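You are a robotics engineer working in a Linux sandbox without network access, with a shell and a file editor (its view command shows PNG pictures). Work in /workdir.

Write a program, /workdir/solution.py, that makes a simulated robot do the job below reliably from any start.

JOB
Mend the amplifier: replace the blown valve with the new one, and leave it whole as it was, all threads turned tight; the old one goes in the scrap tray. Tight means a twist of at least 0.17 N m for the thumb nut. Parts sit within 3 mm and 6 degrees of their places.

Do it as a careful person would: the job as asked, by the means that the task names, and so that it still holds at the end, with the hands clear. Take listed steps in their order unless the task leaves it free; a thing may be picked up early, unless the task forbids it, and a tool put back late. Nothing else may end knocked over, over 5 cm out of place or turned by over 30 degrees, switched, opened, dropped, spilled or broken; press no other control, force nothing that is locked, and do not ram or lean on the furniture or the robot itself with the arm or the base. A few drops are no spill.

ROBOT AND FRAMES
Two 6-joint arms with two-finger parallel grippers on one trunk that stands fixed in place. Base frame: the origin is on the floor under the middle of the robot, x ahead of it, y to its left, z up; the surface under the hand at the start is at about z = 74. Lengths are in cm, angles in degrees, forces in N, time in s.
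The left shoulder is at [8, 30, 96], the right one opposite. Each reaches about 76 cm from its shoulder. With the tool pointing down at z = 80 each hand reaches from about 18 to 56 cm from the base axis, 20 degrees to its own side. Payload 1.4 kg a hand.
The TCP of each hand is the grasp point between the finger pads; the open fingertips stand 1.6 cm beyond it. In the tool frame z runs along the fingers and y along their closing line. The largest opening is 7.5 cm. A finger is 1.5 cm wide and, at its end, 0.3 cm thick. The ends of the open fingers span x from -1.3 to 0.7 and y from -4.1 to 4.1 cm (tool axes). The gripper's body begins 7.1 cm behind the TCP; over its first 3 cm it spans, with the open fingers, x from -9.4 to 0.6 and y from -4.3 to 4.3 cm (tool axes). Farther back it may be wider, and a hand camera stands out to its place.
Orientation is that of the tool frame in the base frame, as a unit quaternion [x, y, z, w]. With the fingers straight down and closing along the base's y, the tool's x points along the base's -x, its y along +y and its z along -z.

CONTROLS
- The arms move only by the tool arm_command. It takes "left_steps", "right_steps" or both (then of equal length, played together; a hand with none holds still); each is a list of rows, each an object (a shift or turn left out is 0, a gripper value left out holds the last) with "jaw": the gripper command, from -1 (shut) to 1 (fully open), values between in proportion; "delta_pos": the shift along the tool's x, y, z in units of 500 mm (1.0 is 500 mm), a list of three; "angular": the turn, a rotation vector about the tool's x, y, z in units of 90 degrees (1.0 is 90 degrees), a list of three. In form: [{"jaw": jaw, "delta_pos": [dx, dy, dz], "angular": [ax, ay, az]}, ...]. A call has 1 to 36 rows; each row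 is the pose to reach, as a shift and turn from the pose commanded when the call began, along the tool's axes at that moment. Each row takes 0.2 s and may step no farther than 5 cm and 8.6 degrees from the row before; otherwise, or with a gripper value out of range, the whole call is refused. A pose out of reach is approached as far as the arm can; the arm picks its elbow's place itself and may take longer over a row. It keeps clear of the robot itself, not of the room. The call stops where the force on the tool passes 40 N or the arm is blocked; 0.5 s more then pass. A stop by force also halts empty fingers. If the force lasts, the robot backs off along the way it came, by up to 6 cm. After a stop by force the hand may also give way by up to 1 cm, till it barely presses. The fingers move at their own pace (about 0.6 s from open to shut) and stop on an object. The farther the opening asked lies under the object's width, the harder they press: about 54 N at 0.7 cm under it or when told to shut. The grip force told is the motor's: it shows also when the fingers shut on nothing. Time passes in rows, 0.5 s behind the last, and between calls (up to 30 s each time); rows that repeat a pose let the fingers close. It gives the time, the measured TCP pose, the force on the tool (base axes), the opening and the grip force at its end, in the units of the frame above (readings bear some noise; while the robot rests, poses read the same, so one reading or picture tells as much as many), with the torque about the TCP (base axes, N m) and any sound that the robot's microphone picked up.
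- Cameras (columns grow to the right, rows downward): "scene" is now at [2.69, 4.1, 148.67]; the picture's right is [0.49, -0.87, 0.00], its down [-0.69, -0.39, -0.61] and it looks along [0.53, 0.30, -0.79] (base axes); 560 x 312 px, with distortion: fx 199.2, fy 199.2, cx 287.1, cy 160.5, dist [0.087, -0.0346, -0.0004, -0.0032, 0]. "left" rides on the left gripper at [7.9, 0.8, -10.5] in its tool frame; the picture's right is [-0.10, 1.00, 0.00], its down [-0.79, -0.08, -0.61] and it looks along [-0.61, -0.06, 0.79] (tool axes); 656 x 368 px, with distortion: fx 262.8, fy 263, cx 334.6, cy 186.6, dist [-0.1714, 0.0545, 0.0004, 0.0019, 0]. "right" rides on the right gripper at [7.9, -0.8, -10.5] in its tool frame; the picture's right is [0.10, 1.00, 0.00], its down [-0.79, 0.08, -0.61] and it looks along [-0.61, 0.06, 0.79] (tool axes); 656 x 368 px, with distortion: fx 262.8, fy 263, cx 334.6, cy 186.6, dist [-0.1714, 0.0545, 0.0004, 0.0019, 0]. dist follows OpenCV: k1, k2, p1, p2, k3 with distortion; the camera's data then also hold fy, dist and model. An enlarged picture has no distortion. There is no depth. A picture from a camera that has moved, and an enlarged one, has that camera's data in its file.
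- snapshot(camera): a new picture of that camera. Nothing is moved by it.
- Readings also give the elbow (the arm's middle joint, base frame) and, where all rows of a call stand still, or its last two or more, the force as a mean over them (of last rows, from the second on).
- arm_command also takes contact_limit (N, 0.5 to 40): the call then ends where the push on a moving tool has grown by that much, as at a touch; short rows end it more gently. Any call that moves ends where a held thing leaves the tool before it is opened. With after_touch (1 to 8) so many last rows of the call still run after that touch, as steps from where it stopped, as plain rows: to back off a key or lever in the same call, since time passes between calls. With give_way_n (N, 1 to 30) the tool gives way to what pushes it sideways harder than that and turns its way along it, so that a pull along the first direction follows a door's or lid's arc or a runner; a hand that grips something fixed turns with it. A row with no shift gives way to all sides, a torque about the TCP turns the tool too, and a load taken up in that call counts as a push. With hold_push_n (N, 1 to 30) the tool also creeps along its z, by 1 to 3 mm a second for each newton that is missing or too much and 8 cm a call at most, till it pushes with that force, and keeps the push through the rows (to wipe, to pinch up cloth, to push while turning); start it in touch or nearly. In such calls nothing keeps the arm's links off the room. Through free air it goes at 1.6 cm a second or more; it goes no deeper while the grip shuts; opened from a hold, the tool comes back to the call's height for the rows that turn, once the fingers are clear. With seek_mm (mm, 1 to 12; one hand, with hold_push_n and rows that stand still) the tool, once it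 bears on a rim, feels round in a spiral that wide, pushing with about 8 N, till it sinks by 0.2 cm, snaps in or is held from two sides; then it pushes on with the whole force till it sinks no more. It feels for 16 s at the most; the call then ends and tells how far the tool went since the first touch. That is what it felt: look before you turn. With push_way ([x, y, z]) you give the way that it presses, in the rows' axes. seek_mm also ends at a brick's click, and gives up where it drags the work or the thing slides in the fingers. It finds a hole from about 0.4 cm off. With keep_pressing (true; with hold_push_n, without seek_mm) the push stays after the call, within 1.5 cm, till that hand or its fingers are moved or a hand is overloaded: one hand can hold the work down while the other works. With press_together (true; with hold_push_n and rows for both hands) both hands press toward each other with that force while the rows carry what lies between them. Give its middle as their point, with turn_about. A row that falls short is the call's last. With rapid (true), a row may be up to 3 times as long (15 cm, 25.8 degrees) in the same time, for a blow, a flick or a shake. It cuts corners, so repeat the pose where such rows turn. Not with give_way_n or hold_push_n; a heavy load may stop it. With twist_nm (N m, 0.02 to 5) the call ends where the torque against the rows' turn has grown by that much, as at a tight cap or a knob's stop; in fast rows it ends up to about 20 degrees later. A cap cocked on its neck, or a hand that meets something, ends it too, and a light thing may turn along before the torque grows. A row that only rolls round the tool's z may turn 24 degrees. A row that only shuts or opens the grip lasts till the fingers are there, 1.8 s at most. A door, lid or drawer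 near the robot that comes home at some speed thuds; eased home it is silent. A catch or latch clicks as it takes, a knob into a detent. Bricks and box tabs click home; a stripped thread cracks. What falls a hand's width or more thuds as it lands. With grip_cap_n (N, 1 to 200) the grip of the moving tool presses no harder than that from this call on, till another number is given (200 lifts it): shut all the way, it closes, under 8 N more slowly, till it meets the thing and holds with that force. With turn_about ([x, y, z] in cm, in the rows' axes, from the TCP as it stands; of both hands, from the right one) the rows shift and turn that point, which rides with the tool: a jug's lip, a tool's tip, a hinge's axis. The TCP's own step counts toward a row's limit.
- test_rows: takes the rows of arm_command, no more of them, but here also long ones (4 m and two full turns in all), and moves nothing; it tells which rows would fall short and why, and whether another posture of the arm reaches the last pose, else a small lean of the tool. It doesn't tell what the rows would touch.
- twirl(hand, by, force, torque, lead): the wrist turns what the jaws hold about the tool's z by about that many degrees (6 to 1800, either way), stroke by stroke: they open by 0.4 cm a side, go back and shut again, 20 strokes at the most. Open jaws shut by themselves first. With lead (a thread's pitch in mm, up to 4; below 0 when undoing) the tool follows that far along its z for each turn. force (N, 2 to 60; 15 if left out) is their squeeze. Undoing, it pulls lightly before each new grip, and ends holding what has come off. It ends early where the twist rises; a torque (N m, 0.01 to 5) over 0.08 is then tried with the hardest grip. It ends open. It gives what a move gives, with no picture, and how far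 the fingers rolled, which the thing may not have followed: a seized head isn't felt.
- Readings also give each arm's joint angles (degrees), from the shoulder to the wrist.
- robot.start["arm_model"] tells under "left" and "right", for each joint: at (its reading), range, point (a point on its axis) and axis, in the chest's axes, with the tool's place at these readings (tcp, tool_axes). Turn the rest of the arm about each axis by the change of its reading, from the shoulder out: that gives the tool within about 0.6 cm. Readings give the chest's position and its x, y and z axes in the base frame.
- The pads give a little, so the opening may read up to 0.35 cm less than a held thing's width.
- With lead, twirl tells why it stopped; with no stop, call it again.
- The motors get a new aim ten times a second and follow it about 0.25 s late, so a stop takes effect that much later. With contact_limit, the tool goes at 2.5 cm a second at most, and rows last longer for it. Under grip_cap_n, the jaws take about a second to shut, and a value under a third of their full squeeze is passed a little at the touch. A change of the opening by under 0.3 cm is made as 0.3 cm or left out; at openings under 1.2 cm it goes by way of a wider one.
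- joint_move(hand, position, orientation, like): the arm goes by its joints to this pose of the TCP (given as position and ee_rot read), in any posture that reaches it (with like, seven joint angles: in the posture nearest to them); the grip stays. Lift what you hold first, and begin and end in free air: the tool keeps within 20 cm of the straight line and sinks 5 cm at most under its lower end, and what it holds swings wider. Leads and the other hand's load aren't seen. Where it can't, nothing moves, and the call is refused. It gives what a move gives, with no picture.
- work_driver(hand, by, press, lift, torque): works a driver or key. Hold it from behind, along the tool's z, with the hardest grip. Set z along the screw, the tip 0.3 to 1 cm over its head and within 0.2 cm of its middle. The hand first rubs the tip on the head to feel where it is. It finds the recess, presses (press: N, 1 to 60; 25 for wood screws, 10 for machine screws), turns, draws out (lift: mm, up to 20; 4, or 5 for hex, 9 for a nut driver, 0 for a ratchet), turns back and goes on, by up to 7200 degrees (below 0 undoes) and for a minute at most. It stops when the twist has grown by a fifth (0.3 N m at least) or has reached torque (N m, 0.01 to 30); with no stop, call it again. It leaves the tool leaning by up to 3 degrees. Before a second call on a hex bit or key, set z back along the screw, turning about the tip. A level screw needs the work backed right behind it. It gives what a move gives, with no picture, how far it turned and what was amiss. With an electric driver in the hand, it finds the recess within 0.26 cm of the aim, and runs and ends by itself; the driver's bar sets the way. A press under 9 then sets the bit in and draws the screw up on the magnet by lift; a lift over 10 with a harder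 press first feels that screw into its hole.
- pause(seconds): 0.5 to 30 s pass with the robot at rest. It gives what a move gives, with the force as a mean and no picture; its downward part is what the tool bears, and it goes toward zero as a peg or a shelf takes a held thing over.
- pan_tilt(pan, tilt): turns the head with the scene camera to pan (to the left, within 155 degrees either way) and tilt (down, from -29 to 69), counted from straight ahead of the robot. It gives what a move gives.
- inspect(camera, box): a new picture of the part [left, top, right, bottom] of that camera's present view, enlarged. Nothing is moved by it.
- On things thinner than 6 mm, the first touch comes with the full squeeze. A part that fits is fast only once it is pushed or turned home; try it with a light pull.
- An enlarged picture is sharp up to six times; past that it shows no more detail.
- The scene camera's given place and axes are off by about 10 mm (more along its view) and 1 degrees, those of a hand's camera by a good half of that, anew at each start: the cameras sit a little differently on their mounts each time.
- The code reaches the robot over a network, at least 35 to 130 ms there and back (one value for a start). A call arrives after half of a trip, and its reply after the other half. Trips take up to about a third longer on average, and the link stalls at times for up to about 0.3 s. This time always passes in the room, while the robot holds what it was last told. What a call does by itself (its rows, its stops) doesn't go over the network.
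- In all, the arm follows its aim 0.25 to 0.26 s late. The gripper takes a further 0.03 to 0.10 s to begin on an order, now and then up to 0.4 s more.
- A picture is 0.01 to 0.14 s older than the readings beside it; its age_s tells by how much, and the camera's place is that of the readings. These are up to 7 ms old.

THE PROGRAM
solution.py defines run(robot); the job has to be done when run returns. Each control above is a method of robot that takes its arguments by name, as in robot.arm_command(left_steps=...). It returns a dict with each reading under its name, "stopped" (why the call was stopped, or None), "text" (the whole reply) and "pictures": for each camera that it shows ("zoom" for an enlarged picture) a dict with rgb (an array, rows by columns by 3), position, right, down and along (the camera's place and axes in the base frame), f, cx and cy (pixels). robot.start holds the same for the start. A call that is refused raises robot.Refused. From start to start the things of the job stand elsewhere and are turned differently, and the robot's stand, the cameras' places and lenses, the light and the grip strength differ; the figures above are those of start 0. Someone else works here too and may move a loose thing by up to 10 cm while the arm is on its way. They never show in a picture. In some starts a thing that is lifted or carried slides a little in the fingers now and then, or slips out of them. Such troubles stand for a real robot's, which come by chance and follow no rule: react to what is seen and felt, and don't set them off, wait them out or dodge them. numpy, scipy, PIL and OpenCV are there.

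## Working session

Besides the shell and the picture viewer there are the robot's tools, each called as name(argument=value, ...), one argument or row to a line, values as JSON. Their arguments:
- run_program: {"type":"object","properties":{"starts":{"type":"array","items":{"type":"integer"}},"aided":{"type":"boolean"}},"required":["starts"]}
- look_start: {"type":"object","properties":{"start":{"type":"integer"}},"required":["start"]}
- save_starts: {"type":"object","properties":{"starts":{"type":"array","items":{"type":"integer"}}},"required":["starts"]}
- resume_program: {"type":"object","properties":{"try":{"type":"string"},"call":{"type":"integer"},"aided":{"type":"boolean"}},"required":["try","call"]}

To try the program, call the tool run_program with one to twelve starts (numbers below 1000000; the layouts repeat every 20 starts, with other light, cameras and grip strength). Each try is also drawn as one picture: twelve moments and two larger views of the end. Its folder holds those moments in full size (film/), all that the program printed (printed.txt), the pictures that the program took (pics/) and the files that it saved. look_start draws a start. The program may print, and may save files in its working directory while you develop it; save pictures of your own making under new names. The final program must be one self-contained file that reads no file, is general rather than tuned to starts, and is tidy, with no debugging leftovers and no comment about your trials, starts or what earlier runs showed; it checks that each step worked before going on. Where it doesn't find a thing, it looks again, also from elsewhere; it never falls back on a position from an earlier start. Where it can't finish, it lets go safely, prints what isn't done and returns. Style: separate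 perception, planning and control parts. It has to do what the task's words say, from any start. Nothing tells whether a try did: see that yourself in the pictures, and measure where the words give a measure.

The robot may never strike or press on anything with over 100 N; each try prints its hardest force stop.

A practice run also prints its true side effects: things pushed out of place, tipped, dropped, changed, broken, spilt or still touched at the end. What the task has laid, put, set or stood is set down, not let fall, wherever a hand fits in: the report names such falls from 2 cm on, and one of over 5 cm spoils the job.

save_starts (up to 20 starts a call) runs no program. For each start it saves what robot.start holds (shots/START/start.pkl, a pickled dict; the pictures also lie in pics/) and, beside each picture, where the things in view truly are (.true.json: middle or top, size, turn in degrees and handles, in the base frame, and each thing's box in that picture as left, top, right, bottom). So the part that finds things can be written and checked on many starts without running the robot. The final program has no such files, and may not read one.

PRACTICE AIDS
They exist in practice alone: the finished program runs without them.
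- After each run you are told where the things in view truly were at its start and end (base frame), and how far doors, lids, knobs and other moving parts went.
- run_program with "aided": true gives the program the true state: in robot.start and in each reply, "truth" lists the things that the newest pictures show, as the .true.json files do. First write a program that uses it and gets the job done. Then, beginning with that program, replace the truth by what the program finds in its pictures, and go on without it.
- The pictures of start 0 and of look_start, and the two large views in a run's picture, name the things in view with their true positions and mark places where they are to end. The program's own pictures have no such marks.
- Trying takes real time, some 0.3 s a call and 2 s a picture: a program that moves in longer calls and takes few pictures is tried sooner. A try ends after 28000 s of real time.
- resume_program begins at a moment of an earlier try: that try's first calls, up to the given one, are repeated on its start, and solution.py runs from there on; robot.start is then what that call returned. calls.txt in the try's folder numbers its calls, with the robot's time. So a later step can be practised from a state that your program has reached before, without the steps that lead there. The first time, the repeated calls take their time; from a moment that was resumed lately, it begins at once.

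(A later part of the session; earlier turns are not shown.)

```bash
cd /workdir/dev; sed -n 1,330p p7_plan.py
```

```text
# =============================================================================
# Planning: grasps
# =============================================================================

def pinch_at(height, heading, tilt):
    """Tool poses that pinch a thing's z axis at a height."""
    return tool_pose(np.multiply.outer(height, UP), heading, tilt) @ shift(-PINCH)


def fingertips_at(height, heading, tilt):
    """Tool poses that pinch a thing's z axis with the fingertips reaching down to a height."""
    tools = pinch_at(0.0, heading, tilt)
    tips = apply(tools, [(0.72, 0, 1.37), (-0.48, 0, 1.55)])
    return raised(tools, height - tips[..., 2].min(-1))


def backed_off(tool, distance):
    """The tool drawn back as steeply as it can be without its fingers sweeping sideways."""
    closing = tool[..., :3, 1]
    return shift(distance * unit(UP - closing[..., 2:] * closing)) @ tool


def valve_grasps():
    rings = ((5.5, np.arange(15, 106, 15)), (4.1, np.arange(45, 106, 15)), (2.1, np.arange(30, 166, 15)))
    return np.concatenate([pinch_at(height, 0, np.r_[tilts, -tilts]) for height, tilts in rings])


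def all_round(heights, headings, steepest, spins):
    """Pinches of a thing's z axis at every tilt, deep and shallow, in rows of those alike but for a spin."""
    grasps = pinch_at(*combinations(heights, headings, np.arange(-steepest, steepest + 1, 5)))
    return turn_z(np.arange(0, 360, 360 / spins)) @ np.concatenate([grasps, grasps @ shift(0, 0, -0.3)])[:, None]


@dataclass
class Handling:
    """How a part is gripped and put on the amplifier."""

    grasps: np.ndarray  # tool poses in the part's frame
    rescues: np.ndarray  # many more of them, for a part that lies badly
    width: float        # between the fingers
    force: float        # of the grip
    lift: float         # rise that frees it from the amplifier
    catches: tuple      # heights over its seat at which it may catch on the way down
    capture: float      # how far off it may be and still go on
    spins: bool = False  # its turn about its own axis does not matter
    snaps: bool = False  # it needs a firm push
    slides: float = 0.0  # below this height it may be slid about to find its way

    @property
    def opening(self):
        return self.width + 1.35


NUT_HANDLING = Handling(fingertips_at(0.35, 0, np.arange(10, 36, 5)), all_round(0.8, 0, 180, 72),
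                        2.4, 30, 4.0, (1.3,), 0.12, spins=True)
CAGE_HANDLINGS = [Handling(pinch_at(11.9, *combinations((heading - 180, heading), np.arange(-30, 41, 10))),
                           all_round(11.9, heading, 55, 2), width, 200, 13.5, (9.6, 1.6), 0.2, slides=3.0)
                  for heading, width in ((90, 4.8), (180, 1.4))]
BAR_HANDLING = Handling(fingertips_at(0.18, *combinations((0, 180), np.arange(-20, 36, 5))), all_round(0.6, 0, 55, 2),
                        1.75, 35, 5.0, (3.1, 1.8), 0.13, slides=4.0)
SHIELD_HANDLING = Handling(pinch_at(7.3, *combinations(np.arange(0, 360, 15), (10, 20, 30))),
                           all_round(6.5, 0, 120, 72), 4.05, 30, 13.0, (2.9, 1.45), 0.25, snaps=True)
VALVE_HANDLING = Handling(valve_grasps(), all_round((2.1, 4.1, 5.8), 0, 150, 72),
                          3.0, 25, 7.5, (1.35,), 0.25, spins=True, snaps=True)
HOVER = 4.5


@dataclass
class Place:
    """The poses that a thing may have somewhere, and the rise that takes it clear of there."""

    poses: np.ndarray
    lift: float = HOVER
    costs: np.ndarray = 0.0
    steepest: float = 180.0


@dataclass
class Hold:
    """A hand with one of a thing's grasps."""

    hand: str
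    grasp: int


@dataclass
class Transfer:
    """The holds that take a thing from one pose to another, and what that costs."""

    holds: list
    start: np.ndarray
    end: np.ndarray
    cost: float


def other_hand(hand):
    return HANDS[1 - HANDS.index(hand)]


def strain(margin):
    """The cost of working near the joints' limits."""
    return np.where(margin > 3, 0.012 * np.maximum(25 - margin, 0) ** 2, np.inf)


def crowding(room):
    """The cost of working near other things."""
    return np.where(room > 0.2, 8 * np.maximum(1.2 - room, 0) ** 2, np.inf)


def brink(table, points):
    """The cost of leaving a thing that can roll near the table's edge."""
    return 0.08 * np.maximum(12 - table.lookup(table.inland, points, 0), 0) ** 2


def hand_balls(opening):
    return np.vstack([finger_balls(opening), LINK_BALLS[6]])


def keep_off(radii):
    """How far the centres of balls keep from things. Fingertips may come nearer than the rest."""
    return radii - 0.35 * (radii < 0.45)


def over_table(tools, rows):
    """Whether balls that ride with the tool stay clear of the table."""
    return (tools[..., 2, :3] @ rows[:, :3].T + tools[..., 2, 3:] - keep_off(rows[:, 3])).min(-1) > TABLE + 0.2


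# =============================================================================
# Planning: room and routes
# =============================================================================

class Space:
    """What one arm has to keep clear of."""

    def __init__(self, world, hand, without=(), extra=()):
        self.hand, self.table, self.calibration = hand, world.table, world.calibration
        self.bodies = [(np.eye(4), TRUNK), *extra] + [
            (thing.pose, thing.bulk) for thing in world.present()
            if thing not in without and thing.carrier is not world.arms[hand]]

    def distance(self, points):
        """How far points are from things other than the table."""
        flat = points.reshape(-1, 3)
        distance = self.table.distance(flat) + 0.3
        for pose, solids in self.bodies:
            local, corners = apply(inverse(pose), flat), corners_of(solids)
            near = np.flatnonzero(((local > corners.min(0) - 11) & (local < corners.max(0) + 11)).all(1))
            for solid in solids if len(near) else ():
                distance[near] = np.minimum(distance[near], solid.distance(local[near]))
        return distance.reshape(points.shape[:-1])

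    def room_at(self, joints, opening, load=np.zeros((0, 4))):
        """The arm's least clearance in each posture."""
        centres, radii = arm_balls(self.hand, joints, opening, load)
        distance = np.minimum(self.distance(centres), centres[..., 2] - TABLE)
        return (distance - keep_off(radii)).min(-1)

    def room(self, tools, opening, load=np.zeros((0, 4))):
        return self.room_at(solve_arm(self.hand, tools)[0], opening, load)

    def room_to_work(self, tools, opening, lift):
        """The least room on the way to each tool pose and away from it."""
        passed = [backed_off(tools, back) for back in (0, 1.5, HOVER)] + [raised(tools, lift)]
        return np.min([self.room(poses, opening) for poses in passed], axis=0)

    def margin(self, tools, lift):
        passed = (tools, raised(tools, lift), backed_off(tools, min(lift, HOVER)))
        return np.min([self.calibration.margin(self.hand, poses) for poses in passed], axis=0)

    def vias(self, ends):
        """Poses to go by: above and behind both ends, and high in front of the shoulder."""
        base = arm_base(self.hand)
        outward = (ends[:, :3, 3] - base) * [1, 1, 0]
        near = [shift(rise * UP - pull * unit(outward)) @ ends
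                for pull, rise in zip(*combinations((0, 7, 15), (0, 5, 11, 19))) if pull or rise]
        bearings, reach, rise, tilt = combinations(np.linspace(*bearing(outward), 3), (30, 42), (8, 18), (25, 60))
        high = shift(base) @ turn_z(bearings) @ tool_pose(np.column_stack([reach, 0 * reach, rise]), 0, tilt)
        vias = np.concatenate([*near, ends @ shift(0, 0, -7), high])
        return vias[self.calibration.margin(self.hand, vias) > 2]

    def route(self, start, goal, opening, load, wanted):
        """Tool poses from start to goal, closer together where there is less room, or None."""
        ends = np.array([start, goal])
        joints = solve_arm(self.hand, np.concatenate([ends, self.vias(ends)]))[0]
        weighted = joints * (0.7, 0.7, 0.6, 0.4, 0.3, 0.2)
        end_room, legs = self.room_at(joints[:2], opening, load), {}

        def leg(a, b):
            count = int(np.linalg.norm(weighted[a] - weighted[b])) + 2
            postures = np.linspace(joints[a], joints[b], count)
            tools, room = arm_frames(self.hand, postures)[-1], self.room_at(postures, opening, load)
            needed = (end_room - 0.25 + 0.12 * cdist(tools[:, :3, 3], ends[:, :3, 3])).min(1)
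            return (tools, room) if (room >= np.minimum(wanted, needed)).all() else None

        lengths = cdist(weighted, weighted) + 4
        for _ in range(400):
            previous = dijkstra(lengths, indices=0, return_predecessors=True)[1]
            if previous[1] < 0:
                break
            nodes = [1]
            while nodes[0]:
                nodes.insert(0, previous[nodes[0]])
            for pair in zip(nodes, nodes[1:]):
                legs[pair] = legs.get(pair) or leg(*pair)
                if legs[pair] is None:
                    lengths[pair] = lengths[pair[::-1]] = np.inf
                    break
            else:
                return [tool for pair in zip(nodes, nodes[1:]) for tool in paced(*legs[pair])]
        return None


def paced(tools, room):
    """Every so many of a path's poses, so that each makes one row."""
    chosen, last = [], tools[0]
    for tool, following, space in zip(tools[1:], tools[2:], room[1:]):
        distance, angle = gap(last, following)
        if distance > np.clip(space, 1.5, 4.6) or angle > 7.8:
            chosen.append(tool)
            last = tool
    return chosen + [tools[-1]]


# =============================================================================
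# Planning: passing a valve from hand to hand
# =============================================================================

class HandOvers:
    """Which grasps of a valve can follow each other, and where."""

    SPINS, BACK, COST = np.arange(0, 360, 30), 6.0, 14.0

    def __init__(self, calibration, handling):
        self.calibration, self.handling = calibration, handling
        x, y, z, heading, slope = combinations((33, 41), (-12, 0, 12), (100, 109), self.SPINS, np.arange(15, 180, 30))
        middles = shift(x, y, z) @ turn_z(heading) @ turn_y(slope) @ shift(0, 0, -4)
        self.poses = middles[:, None] @ turn_z(self.SPINS)
        grasps = handling.grasps
        self.strain = {hand: np.array([self.strain_of(hand, self.poses @ grasp) for grasp in grasps]) for hand in HANDS}
        self.crowding = np.full((len(grasps), len(grasps), len(self.SPINS)), np.inf)
        heights = apply(grasps, PINCH)[:, 2]
        for a, b in np.argwhere(heights[:, None] > heights + 1.9):
            self.crowding[a, b] = crowding(self.room_between(grasps[a], turn_z(self.SPINS) @ grasps[b]) - 0.25)
            self.crowding[b, a] = np.roll(self.crowding[a, b, ::-1], 1)

    def strain_of(self, hand, tools):
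        margins = [self.calibration.margin(hand, tools @ shift(0, 0, -back)) for back in (0, self.BACK)]
        return strain(np.minimum(*margins) - 3)

    def room_between(self, first, seconds):
        """The least gap between two hands at the valve, also while either backs away."""
        rows = hand_balls(self.handling.opening - 0.5)
        rooms = []
        for back_a, back_b in ((0, 0), (2.5, 0), (0, 2.5)):
            a = apply(first @ shift(0, 0, -back_a), rows[:, :3])
            b = apply(seconds @ shift(0, 0, -back_b), rows[:, :3])
            gaps = cdist(b.reshape(-1, 3), a).reshape(len(b), len(a), len(a)) - rows[:, 3] - rows[:, 3:]
            rooms.append(gaps.min((1, 2)))
        return np.min(rooms, axis=0)

    def table(self):
        """The cost of passing between each grasp of the left hand and each of the right."""
        costs = np.full(self.crowding.shape, np.inf)
        for a, b, k in np.argwhere(np.isfinite(self.crowding)):
            both = self.strain["left"][a] + np.roll(self.strain["right"][b], -k, axis=1)
            costs[a, b, k] = np.partition(both.ravel(), 8)[8] + self.crowding[a, b, k] + self.COST
        return costs.min(2)

    def choices(self, giver, taker, in_hand):
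        """The giver's poses and the taker's turns about the valve, the best first."""
        costs = self.strain_of(giver.hand, self.poses @ inverse(in_hand))[..., None] + np.stack(
            [np.roll(self.strain[taker.hand][taker.grasp], -k, axis=1) + self.crowding[giver.grasp, taker.grasp, k]
             for k in range(len(self.SPINS))], -1)
        costs += 0.1 * (self.poses[..., 2, 3, None] - 100)
        for index in np.argsort(costs, axis=None)[:min(300, np.isfinite(costs).sum())]:
            middle, spin, k = np.unravel_index(index, costs.shape)
            yield self.poses[middle, spin], turn_z(self.SPINS[k])


# =============================================================================
# Planning: shifting a thing that lies badly
# =============================================================================

@dataclass
class Rescue:
    """A way to take a thing just as it lies. `grasp` holds once the fingers have squared it."""

    cost: float
    hand: str
    grasp: np.ndarray
    tool: np.ndarray
    opening: float


class Rescuer:
    """Finds how to take a thing that no usual grasp suits, and where to leave it handier."""

    TILTS = np.arange(-35, 76, 5)

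    def __init__(self, world, thing, without=()):
        self.world, self.thing, self.handling = world, thing, thing.handling
        self.spaces = {hand: Space(world, hand, [thing, *without]) for hand in HANDS}

    def endings(self, grasps):
        """The thing on the table for each grasp and tilt of the tool, and how far from upright that is."""
        poses = tool_pose((0, 0, 0), 0, self.TILTS) @ inverse(grasps)[:, None]
        poses = raised(poses, TABLE + 0.3 - apply(poses, corners_of(self.thing.solids))[..., 2].min(-1))
        off = np.abs(angle_between(poses[..., :3, 2], UP)[..., None] - self.thing.slopes)
        costs = np.where(off < 16, (off / 6) ** 2 + self.thing.slopes / 2, np.inf).min(-1)
        return poses, np.where(over_table(poses @ grasps[:, None], hand_balls(self.handling.opening)), costs, np.inf)

    def pinches(self, hand, skew):
        """The best few rescues by a hand whose fingers are turned by `skew` against the thing."""
        grasps, space, opening = self.handling.rescues, self.spaces[hand], self.handling.opening + 0.04 * abs(skew)
        tools = self.thing.pose @ grasps
        points = tools[..., :3, :3] @ PINCH + tools[..., :3, 3]
        tools = shift(points) @ turn_z(skew) @ shift(-points) @ tools
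        shallow = np.arange(len(grasps)) >= len(grasps) / 2
        costs = 12 * tools[..., 2, 1] ** 2 + (self.endings(grasps[:, 0])[1].min(1) + 2 * shallow + (skew / 7) ** 2)[:, None]
        usable = np.isfinite(costs) & (np.abs(tools[..., 2, 1]) < 0.6) & over_table(tools, hand_balls(opening))
        grasps, tools, costs = grasps[usable], tools[usable], costs[usable]
        costs += strain(space.margin(tools, HOVER))
        best = np.argsort(costs)[:min(600, np.isfinite(costs).sum())]
        if not len(best):
            return []
        costs = costs[best] + crowding(space.room_to_work(tools[best], opening, HOVER))
        return [Rescue(costs[i], hand, grasps[best[i]], tools[best[i]], opening)
```

```bash
cd /workdir/dev; sed -n 330,650p p7_plan.py
```

```text
        return [Rescue(costs[i], hand, grasps[best[i]], tools[best[i]], opening)
                for i in np.argsort(costs)[:5] if np.isfinite(costs[i])]

    def rescues(self):
        found = [one for hand in HANDS for skew in (0, -12, 12, -24, 24) for one in self.pinches(hand, skew)]
        return sorted(found, key=lambda one: one.cost)

    def place(self, hand, grasp):
        """Poses on bare table, with room around them and within easy reach of a hand."""
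        table, size = self.world.table, bounding_ball(self.thing.solids)[1]
        points = table.points[::3, ::3].reshape(-1, 3)
        room = np.minimum(table.lookup(table.free(), points, 0), self.spaces[hand].distance(points + 2 * UP)) - size
        reach = np.linalg.norm((points - arm_base(hand))[:, :2], axis=1)
        costs = (0.3 * np.maximum(6 - room, 0) ** 2 + ((reach - 43) / 7) ** 2 + brink(table, points)
                 + 0.15 * np.linalg.norm(points - self.thing.middle(), axis=1))
        best = np.argsort(np.where(room > 0, costs, np.inf))[:min(60, (room > 0).sum()):3]
        (poses,), (ending_costs,) = self.endings(grasp[None])
        spot, heading, tilt = combinations(best, np.arange(0, 360, 15), np.flatnonzero(np.isfinite(ending_costs)))
        spot, tilt = spot.astype(int), tilt.astype(int)
        poses = shift(points[spot] - TABLE * UP) @ turn_z(heading) @ poses[tilt]
        # What is still to be stood up is best left with its top toward the arm.
        away = (poses[:, :2, 2] * unit((points[spot] - arm_base(hand))[:, :2])).sum(1) * (len(self.thing.slopes) > 1)
        return Place(poses, costs=costs[spot] + ending_costs[tilt] + 6 * away)


# =============================================================================
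# Planning: the moves of the job
# =============================================================================

class Planner:
    def __init__(self, world):
        self.world, self.calibration = world, world.calibration
        self.spots = {}
        for nut in world.nuts:
            nut.handling = NUT_HANDLING
        world.cage.handling, world.bar.handling, world.shield.handling = CAGE_HANDLINGS[0], BAR_HANDLING, SHIELD_HANDLING
        world.old_valve.handling = world.new_valve.handling = VALVE_HANDLING

    @cached_property
    def hand_overs(self):
        return HandOvers(self.calibration, VALVE_HANDLING)

    @cached_property
    def passing(self):
        """Cheapest costs and predecessors between all holds of a valve, the left hand's first."""
        table = self.hand_overs.table()
        none = np.full(table.shape, np.inf)
        return dijkstra(np.block([[none, table], [table.T, none]]), return_predecessors=True)

    @staticmethod
    def rest_pose(hand):
        return shift(arm_base(hand)) @ turn_z(55 * SIDE[hand]) @ tool_pose((30, 0, 6), 0, 20)

    def space_and_load(self, arm):
        """What an arm has to keep clear of right now, and balls for what it carries."""
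        space = Space(self.world, arm.hand, extra=[self.world.arm_body(self.world.arms[other_hand(arm.hand)])])
        thing = self.world.load(arm)
        if thing is None:
            return space, np.zeros((0, 4))
        return space, np.column_stack([apply(thing.offset, thing.balls[:, :3]), thing.balls[:, 3]])

    def route(self, arm, goal, opening, wanted):
        if self.calibration.margin(arm.hand, goal) < 0.5:
            return None
        space, load = self.space_and_load(arm)
        routes = (space.route(arm.pose, goal, opening, load, wanted / part) for part in (1, 2, 6))
        return next(filter(None, routes), None)

    def way_out(self, arm):
        """The nearest pose with some room, straight above or behind the hand."""
        space, load = self.space_and_load(arm)
        rises = np.arange(0, 15.0, 2)
        tools = np.concatenate([raised(arm.pose, rises), arm.pose @ shift(0, 0, -rises[:5])])
        room = space.room(tools, arm.opening, load)
        worth = np.minimum(room, 2.5) - 0.04 * np.r_[rises, 2 * rises[:5]]
        return tools[np.argmax(np.where(self.calibration.margin(arm.hand, tools) > 0.5, worth, -np.inf))]

    def opening(self, hand, thing, tool):
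        """How far to open a hand for a grasp: wider than needed where there is room."""
        space, needed = Space(self.world, hand, [thing]), thing.handling.opening
        tools = np.array([backed_off(tool, back) for back in (0, 1.5, 3)])
        return next((needed + more for more in (1.0, 0.5) if space.room(tools, needed + more).min() > 0.8), needed)

    def pressing(self, part):
        """The hold, and the part's pose for it, that suit a firm push best."""
        place, grasps = self.whereabouts(part), part.handling.grasps
        place.lift = HOVER + 1
        costs, poses = np.hstack([self.options(Space(self.world, hand, [part]), part, grasps, place) for hand in HANDS])
        best = costs.argmin()
        if not np.isfinite(costs[best]):
            return None
        return Hold(HANDS[best // len(grasps)], best % len(grasps)), place.poses[int(poses[best])]

    def viewpoints(self, hand, target, distances, room, count):
        """Tool poses, as unlike each other as may be, whose camera looks down at a point."""
        heading, tilt, distance = combinations(np.arange(0, 360, 15), np.arange(-10, 46, 7), distances)
        attitudes = tool_pose((0, 0, 0), heading, tilt)
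        cameras = attitudes @ CAMERA_MOUNT[hand]
        tools = shift(target - cameras[:, :3, 3] - distance[:, None] * cameras[:, :3, 2]) @ attitudes
        costs = strain(self.calibration.margin(hand, tools) - 4) + 0.25 * distance + 6 * cameras[:, 2, 2]
        usable = np.isfinite(costs)
        usable[usable] = Space(self.world, hand).room(tools[usable], 7.5) > room
        tools, costs, chosen = tools[usable], costs[usable], []
        joints, novelty = solve_arm(hand, tools)[0], np.full(len(tools), 90.0)
        for _ in range(min(count, len(tools))):
            chosen.append(np.argmin(costs - 0.08 * novelty))
            novelty = np.minimum(novelty, np.linalg.norm(joints - joints[chosen[-1]], axis=1))
        return tools[chosen]

    def seat(self, part, steepest=41.0):
        handling = part.handling
        spins = turn_z(np.arange(0, 360, 10) if handling.spins else np.zeros(1))
        return Place(self.world.chassis.pose @ part.seat @ spins, handling.lift, steepest=steepest)

    def socket(self):
        """The new valve's seat, for any hand that can put it in."""
        return self.seat(self.world.new_valve, 76.0)

    def whereabouts(self, thing):
        """The `Hold` that a thing is in, or the place from which it can be taken."""
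        if thing.carrier in self.world.arms.values():
            return Hold(thing.carrier.hand, thing.grasp)
        handling = thing.handling
        poses = thing.pose @ turn_z(np.arange(0, 360, 5) if handling.spins else np.zeros(1))
        return Place(poses, handling.lift, steepest=41.0) if self.world.fitted(thing) else Place(poses)

    def in_tray(self):
        """A valve on the tray's floor, lying or with one end raised a little."""
        x, heading, slope, spin = combinations((-1.5, 0, 1.5), np.arange(0, 360, 20), (62, 76, 90, 104),
                                               np.arange(0, 360, 20))
        poses = shift(x, 0, 0) @ turn_z(heading) @ turn_y(slope) @ shift(0, 0, -4) @ turn_z(spin)
        corners = apply(poses, corners_of(self.world.old_valve.solids))
        room = ((6.1, 4.6) - np.abs(corners[..., :2])).min((1, 2))
        poses = self.world.tray.pose @ raised(poses, TRAY_FLOOR - corners[..., 2].min(1))
        costs = crowding(room - 0.5) + np.abs(slope - 90) / 6
        return Place(poses[np.isfinite(costs)], costs=costs[np.isfinite(costs)])

    def options(self, space, thing, grasps, place):
        """For each grasp, the cost and the index of the pose that suits it best at a place."""
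        tools, opening = place.poses @ grasps[:, None], thing.handling.opening
        tilt, slant = angle_between(tools[..., :3, 2], -UP), np.abs(tools[..., 2, 1])
        costs = place.costs + 12 * slant ** 2 + np.abs(tilt - 12) / (8 if place.steepest < 180 else 30)
        possible = (tilt < place.steepest) & over_table(tools, LINK_BALLS[6])
        costs[possible] += strain(space.margin(tools[possible], place.lift))
        costs[~possible] = np.inf
        order = np.argsort(costs + np.random.default_rng(0).exponential(1.0, costs.shape), axis=1)
        checked = np.zeros(costs.shape, bool)
        np.put_along_axis(checked, order[:, :max(40, 400 // len(grasps))], True, axis=1)
        checked &= np.isfinite(costs)
        if checked.any():
            costs[checked] += crowding(space.room_to_work(tools[checked], opening, place.lift))
        costs[~checked] = np.inf
        return costs.min(1), costs.argmin(1)

    def transfer(self, thing, goal, without=(), liked=None):
        """The best way to take a thing from where it is to a place, or None."""
        source = self.whereabouts(thing)
        grasps, held = thing.handling.grasps.copy(), isinstance(source, Hold)
        holds = [Hold(hand, grasp) for hand in HANDS for grasp in range(len(grasps))]
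        spaces = [Space(self.world, hand, (thing, *without)) for hand in HANDS]
        if held:
            grasps[source.grasp] = inverse(thing.offset)
            first = np.where([hold == source for hold in holds], 0, np.inf)
        else:
            first, starts = np.hstack([self.options(space, thing, grasps, source) for space in spaces])
            first -= [6 * (hold == liked) for hold in holds]
        last, ends = np.hstack([self.options(space, thing, grasps, goal) for space in spaces])
        between, previous = np.where(np.eye(len(holds)), 0, np.inf), None
        if thing.handling is VALVE_HANDLING and (first + last).min() > first.min() + last.min() + HandOvers.COST:
            between, previous = self.passing
        totals = first[:, None] + between + last
        a, b = np.unravel_index(totals.argmin(), totals.shape)
        if not np.isfinite(totals[a, b]):
            return None
        chain = [b]
        while chain[0] != a:
            chain.insert(0, previous[a, chain[0]])
        start = thing.pose if held else source.poses[int(starts[a])]
        return Transfer([holds[i] for i in chain], start, goal.poses[int(ends[b])], totals[a, b])

    def rescue(self, thing):
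        """A way to take a thing, unless it is in a hand, and the pose to leave it in; or None."""
        rescuer, arm = Rescuer(self.world, thing), thing.carrier
        for rescue in [Rescue(0, arm.hand, inverse(thing.offset), arm.pose, 0)] if arm else rescuer.rescues()[:12]:
            place = rescuer.place(rescue.hand, rescue.grasp)
            if len(place.poses):
                (cost,), (index,) = self.options(rescuer.spaces[rescue.hand], thing, rescue.grasp[None], place)
                if np.isfinite(cost):
                    return rescue, place.poses[index]
        return None

    def hand_over(self, thing, giver, taker):
        """The valve's pose for the giver, and the same turned for the taker's grasp."""
        grasp, opening = VALVE_HANDLING.grasps[taker.grasp], VALVE_HANDLING.opening
        giver_space, taker_space = (Space(self.world, hold.hand, [thing]) for hold in (giver, taker))
        for pose, spin in self.hand_overs.choices(giver, taker, thing.offset):
            giving, taking = (tool @ shift(0, 0, np.array([0, -HandOvers.BACK]))
                              for tool in (pose @ inverse(thing.offset), pose @ spin @ grasp))
            if min(giver_space.room(giving, opening).min(), taker_space.room(taking, opening).min()) < 3:
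                continue
            (a, radii), (b, _) = (arm_balls(hold.hand, solve_arm(hold.hand, tools[0])[0], opening - 0.5)
                                  for hold, tools in ((giver, giving), (taker, taking)))
            if (cdist(a, b) - radii - radii[:, None] - 1.5 * (np.maximum(radii, radii[:, None]) > 3.5)).min() > 0.2:
                return pose, spin
        return None

    def strokes(self, nut, hold=None):
        """The hold and the widest sweep of turns (low, high) in which a nut can be worked."""
        handling, spins, best = nut.handling, np.arange(0, 720, 5), None
        poses = self.world.chassis.pose @ nut.seat @ turn_z(spins[:72])
        for option in [hold] if hold else [Hold(hand, i) for hand in HANDS for i in range(len(handling.grasps))]:
            space, tools = Space(self.world, option.hand, [nut]), poses @ handling.grasps[option.grasp]
            margin = space.margin(tools, 1.0)
            usable = margin > np.clip(margin.max() / 3, 4, 12)
            usable[usable] = space.room(tools[usable], handling.opening) > 0.2
            runs, count = ndimage.label(np.tile(usable, 2))
            for sweep in (spins[runs == label] for label in range(1, count + 1)):
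                tools = self.world.chassis.pose @ nut.seat @ turn_z(sweep.mean()) @ handling.grasps[option.grasp]
                worth = min(np.ptp(sweep), 220) - 2 * angle_between(tools[:3, 2], -UP)
                if np.ptp(sweep) >= 50 and space.margin(tools, HOVER) > 3 and (best is None or worth > best[0]):
                    best = worth, option, sweep[0], sweep[-1]
        return best and best[1:]

    def fetching_arm(self):
        """Balls where an arm will be when it picks up the new valve."""
        world, valve = self.world, self.world.new_valve
        if not valve.known or valve.carrier is not None:
            return None
        parts = [*world.covers, world.old_valve]
        plan = self.transfer(valve, self.socket(), parts)
        ways = [(plan.holds[0].hand, plan.start @ VALVE_HANDLING.grasps[plan.holds[0].grasp])] if plan else [
            (rescue.hand, rescue.tool) for rescue in Rescuer(world, valve, parts).rescues()]
        return next((Balls(*arm_balls(hand, solve_arm(hand, tool)[0], 7.5)) for hand, tool in ways), None)

    def holds_for(self, part):
        """The costs and holds, one for a hand at most, in which a cover comes off the amplifier."""
        world = self.world
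        if not world.fitted(part):
            return [] if part.carrier is None or part.grasp is None else [(0, Hold(part.carrier.hand, part.grasp))]
        if part in world.nuts:
            strokes = self.strokes(part)
            return [(0, strokes[0])] if strokes else []
        outer, grasps = world.covers[:world.covers.index(part) + 1], part.handling.grasps
        costs = {hand: self.options(Space(world, hand, outer), part, grasps, self.seat(part))[0] for hand in HANDS}
        return [(2 * cost.min(), Hold(hand, cost.argmin())) for hand, cost in costs.items() if np.isfinite(cost.min())]

    def choose_cage_handling(self):
        """Take the cage by the ends of its handle if that is easy, or else by its sides."""
        cage, costs = self.world.cage, []
        for cage.handling in CAGE_HANDLINGS:
            costs.append(min((cost for cost, _ in self.holds_for(cage)), default=np.inf))
        cage.handling = CAGE_HANDLINGS[int(costs[1] + 7 < costs[0])]

    def spot_for(self, part, hold, poses, taken, fetching_arm):
        """The cost and the best of some poses on the table for a cover in a hold."""
        table, seat = self.world.table, (self.world.chassis.pose @ part.seat)[:3, 3]
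        space, grasp = Space(self.world, hold.hand, [part], taken), part.handling.grasps[hold.grasp]
        footprint = part.balls[part.balls[:, 2] == part.balls[0, 2]]
        room = table.lookup(table.free(), apply(poses, footprint[:, :3]), 0).min(1) - footprint[0, 3]
        poses, room = poses[room > 0.6], room[room > 0.6]
        costs = strain(space.margin(poses @ grasp, HOVER) - 3)
        poses, room, costs = (values[np.isfinite(costs)] for values in (poses, room, costs))
        centres = apply(poses, footprint[:, :3])
        room = np.minimum(room, space.distance(centres).min(1) - footprint[0, 3])
        costs += 0.6 * np.maximum(4.5 - room, 0) ** 2 + 0.15 * np.linalg.norm(poses[:, :3, 3] - seat, axis=1)
        costs += np.abs(solve_arm(hold.hand, poses @ grasp)[0][:, 5]) / 90
        costs += brink(table, poses[:, :3, 3]) * (len(part.slopes) > 1)
        if fetching_arm:
            tops = (centres + UP * np.ptp(part.balls[:, 2])).reshape(-1, 3)
            costs += 5 * np.clip(7 - fetching_arm.distance(tops).reshape(centres.shape[:2]).min(1), 0, 5)
        place = Place(poses[room > 0.6], costs=costs[room > 0.6])
        if not len(place.poses):
            return np.inf, None
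        (cost,), (index,) = self.options(space, part, grasp[None], place)
        return cost, place.poses[index]

    def allot_spots(self):
        """Choose a spot on the bare table for each cover that is not lying there yet."""
        world, table = self.world, self.world.table
        points = table.points[::2, ::2][(table.free() > 2)[::2, ::2]]
        points = points[np.linalg.norm(points - world.chassis.pose[:3, 3], axis=1) < 42]
        lattice = (shift(points)[:, None] @ turn_z(np.arange(0, 360, 15))).reshape(-1, 4, 4)
        fetching_arm, taken, self.spots = self.fetching_arm(), [], {}
        for part in (world.cage, *world.nuts, world.shield, world.bar):
            lowest = np.inf
            for hold_cost, hold in self.holds_for(part):
                cost, pose = self.spot_for(part, hold, lattice, taken, fetching_arm)
                if hold_cost + cost < lowest:
                    lowest, self.spots[part] = hold_cost + cost, pose
            if part in self.spots:
                taken.append((self.spots[part], part.bulk))

    def spot(self, part):
        spins = turn_z(np.arange(0, 360, 15) if part.handling.spins else np.zeros(1))
        return Place(raised(self.spots[part], 0.4) @ spins) if part in self.spots else None


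class HoleSearch:
    """Where a hole may be, given the tries that have missed it."""

    def __init__(self, centre, capture):
        offsets = np.column_stack(combinations(*[np.linspace(-4, 4, 25) * capture] * 2))
        square = (offsets ** 2).sum(1) / capture ** 2
        self.points, self.capture = centre + offsets, capture
        self.belief = np.exp(-square / 1.5) + 0.05 * np.exp(-square / 10)

    def reached_from(self, points):
        return np.exp(-(cdist(points, self.points) / self.capture) ** 4)

    def best(self):
        return self.points[np.argmax(self.reached_from(self.points) @ self.belief)]

    def missed(self, aimed, touched):
        self.belief *= (1 - [[0.4], [0.8]] * self.reached_from([aimed, touched])).prod(0)
```

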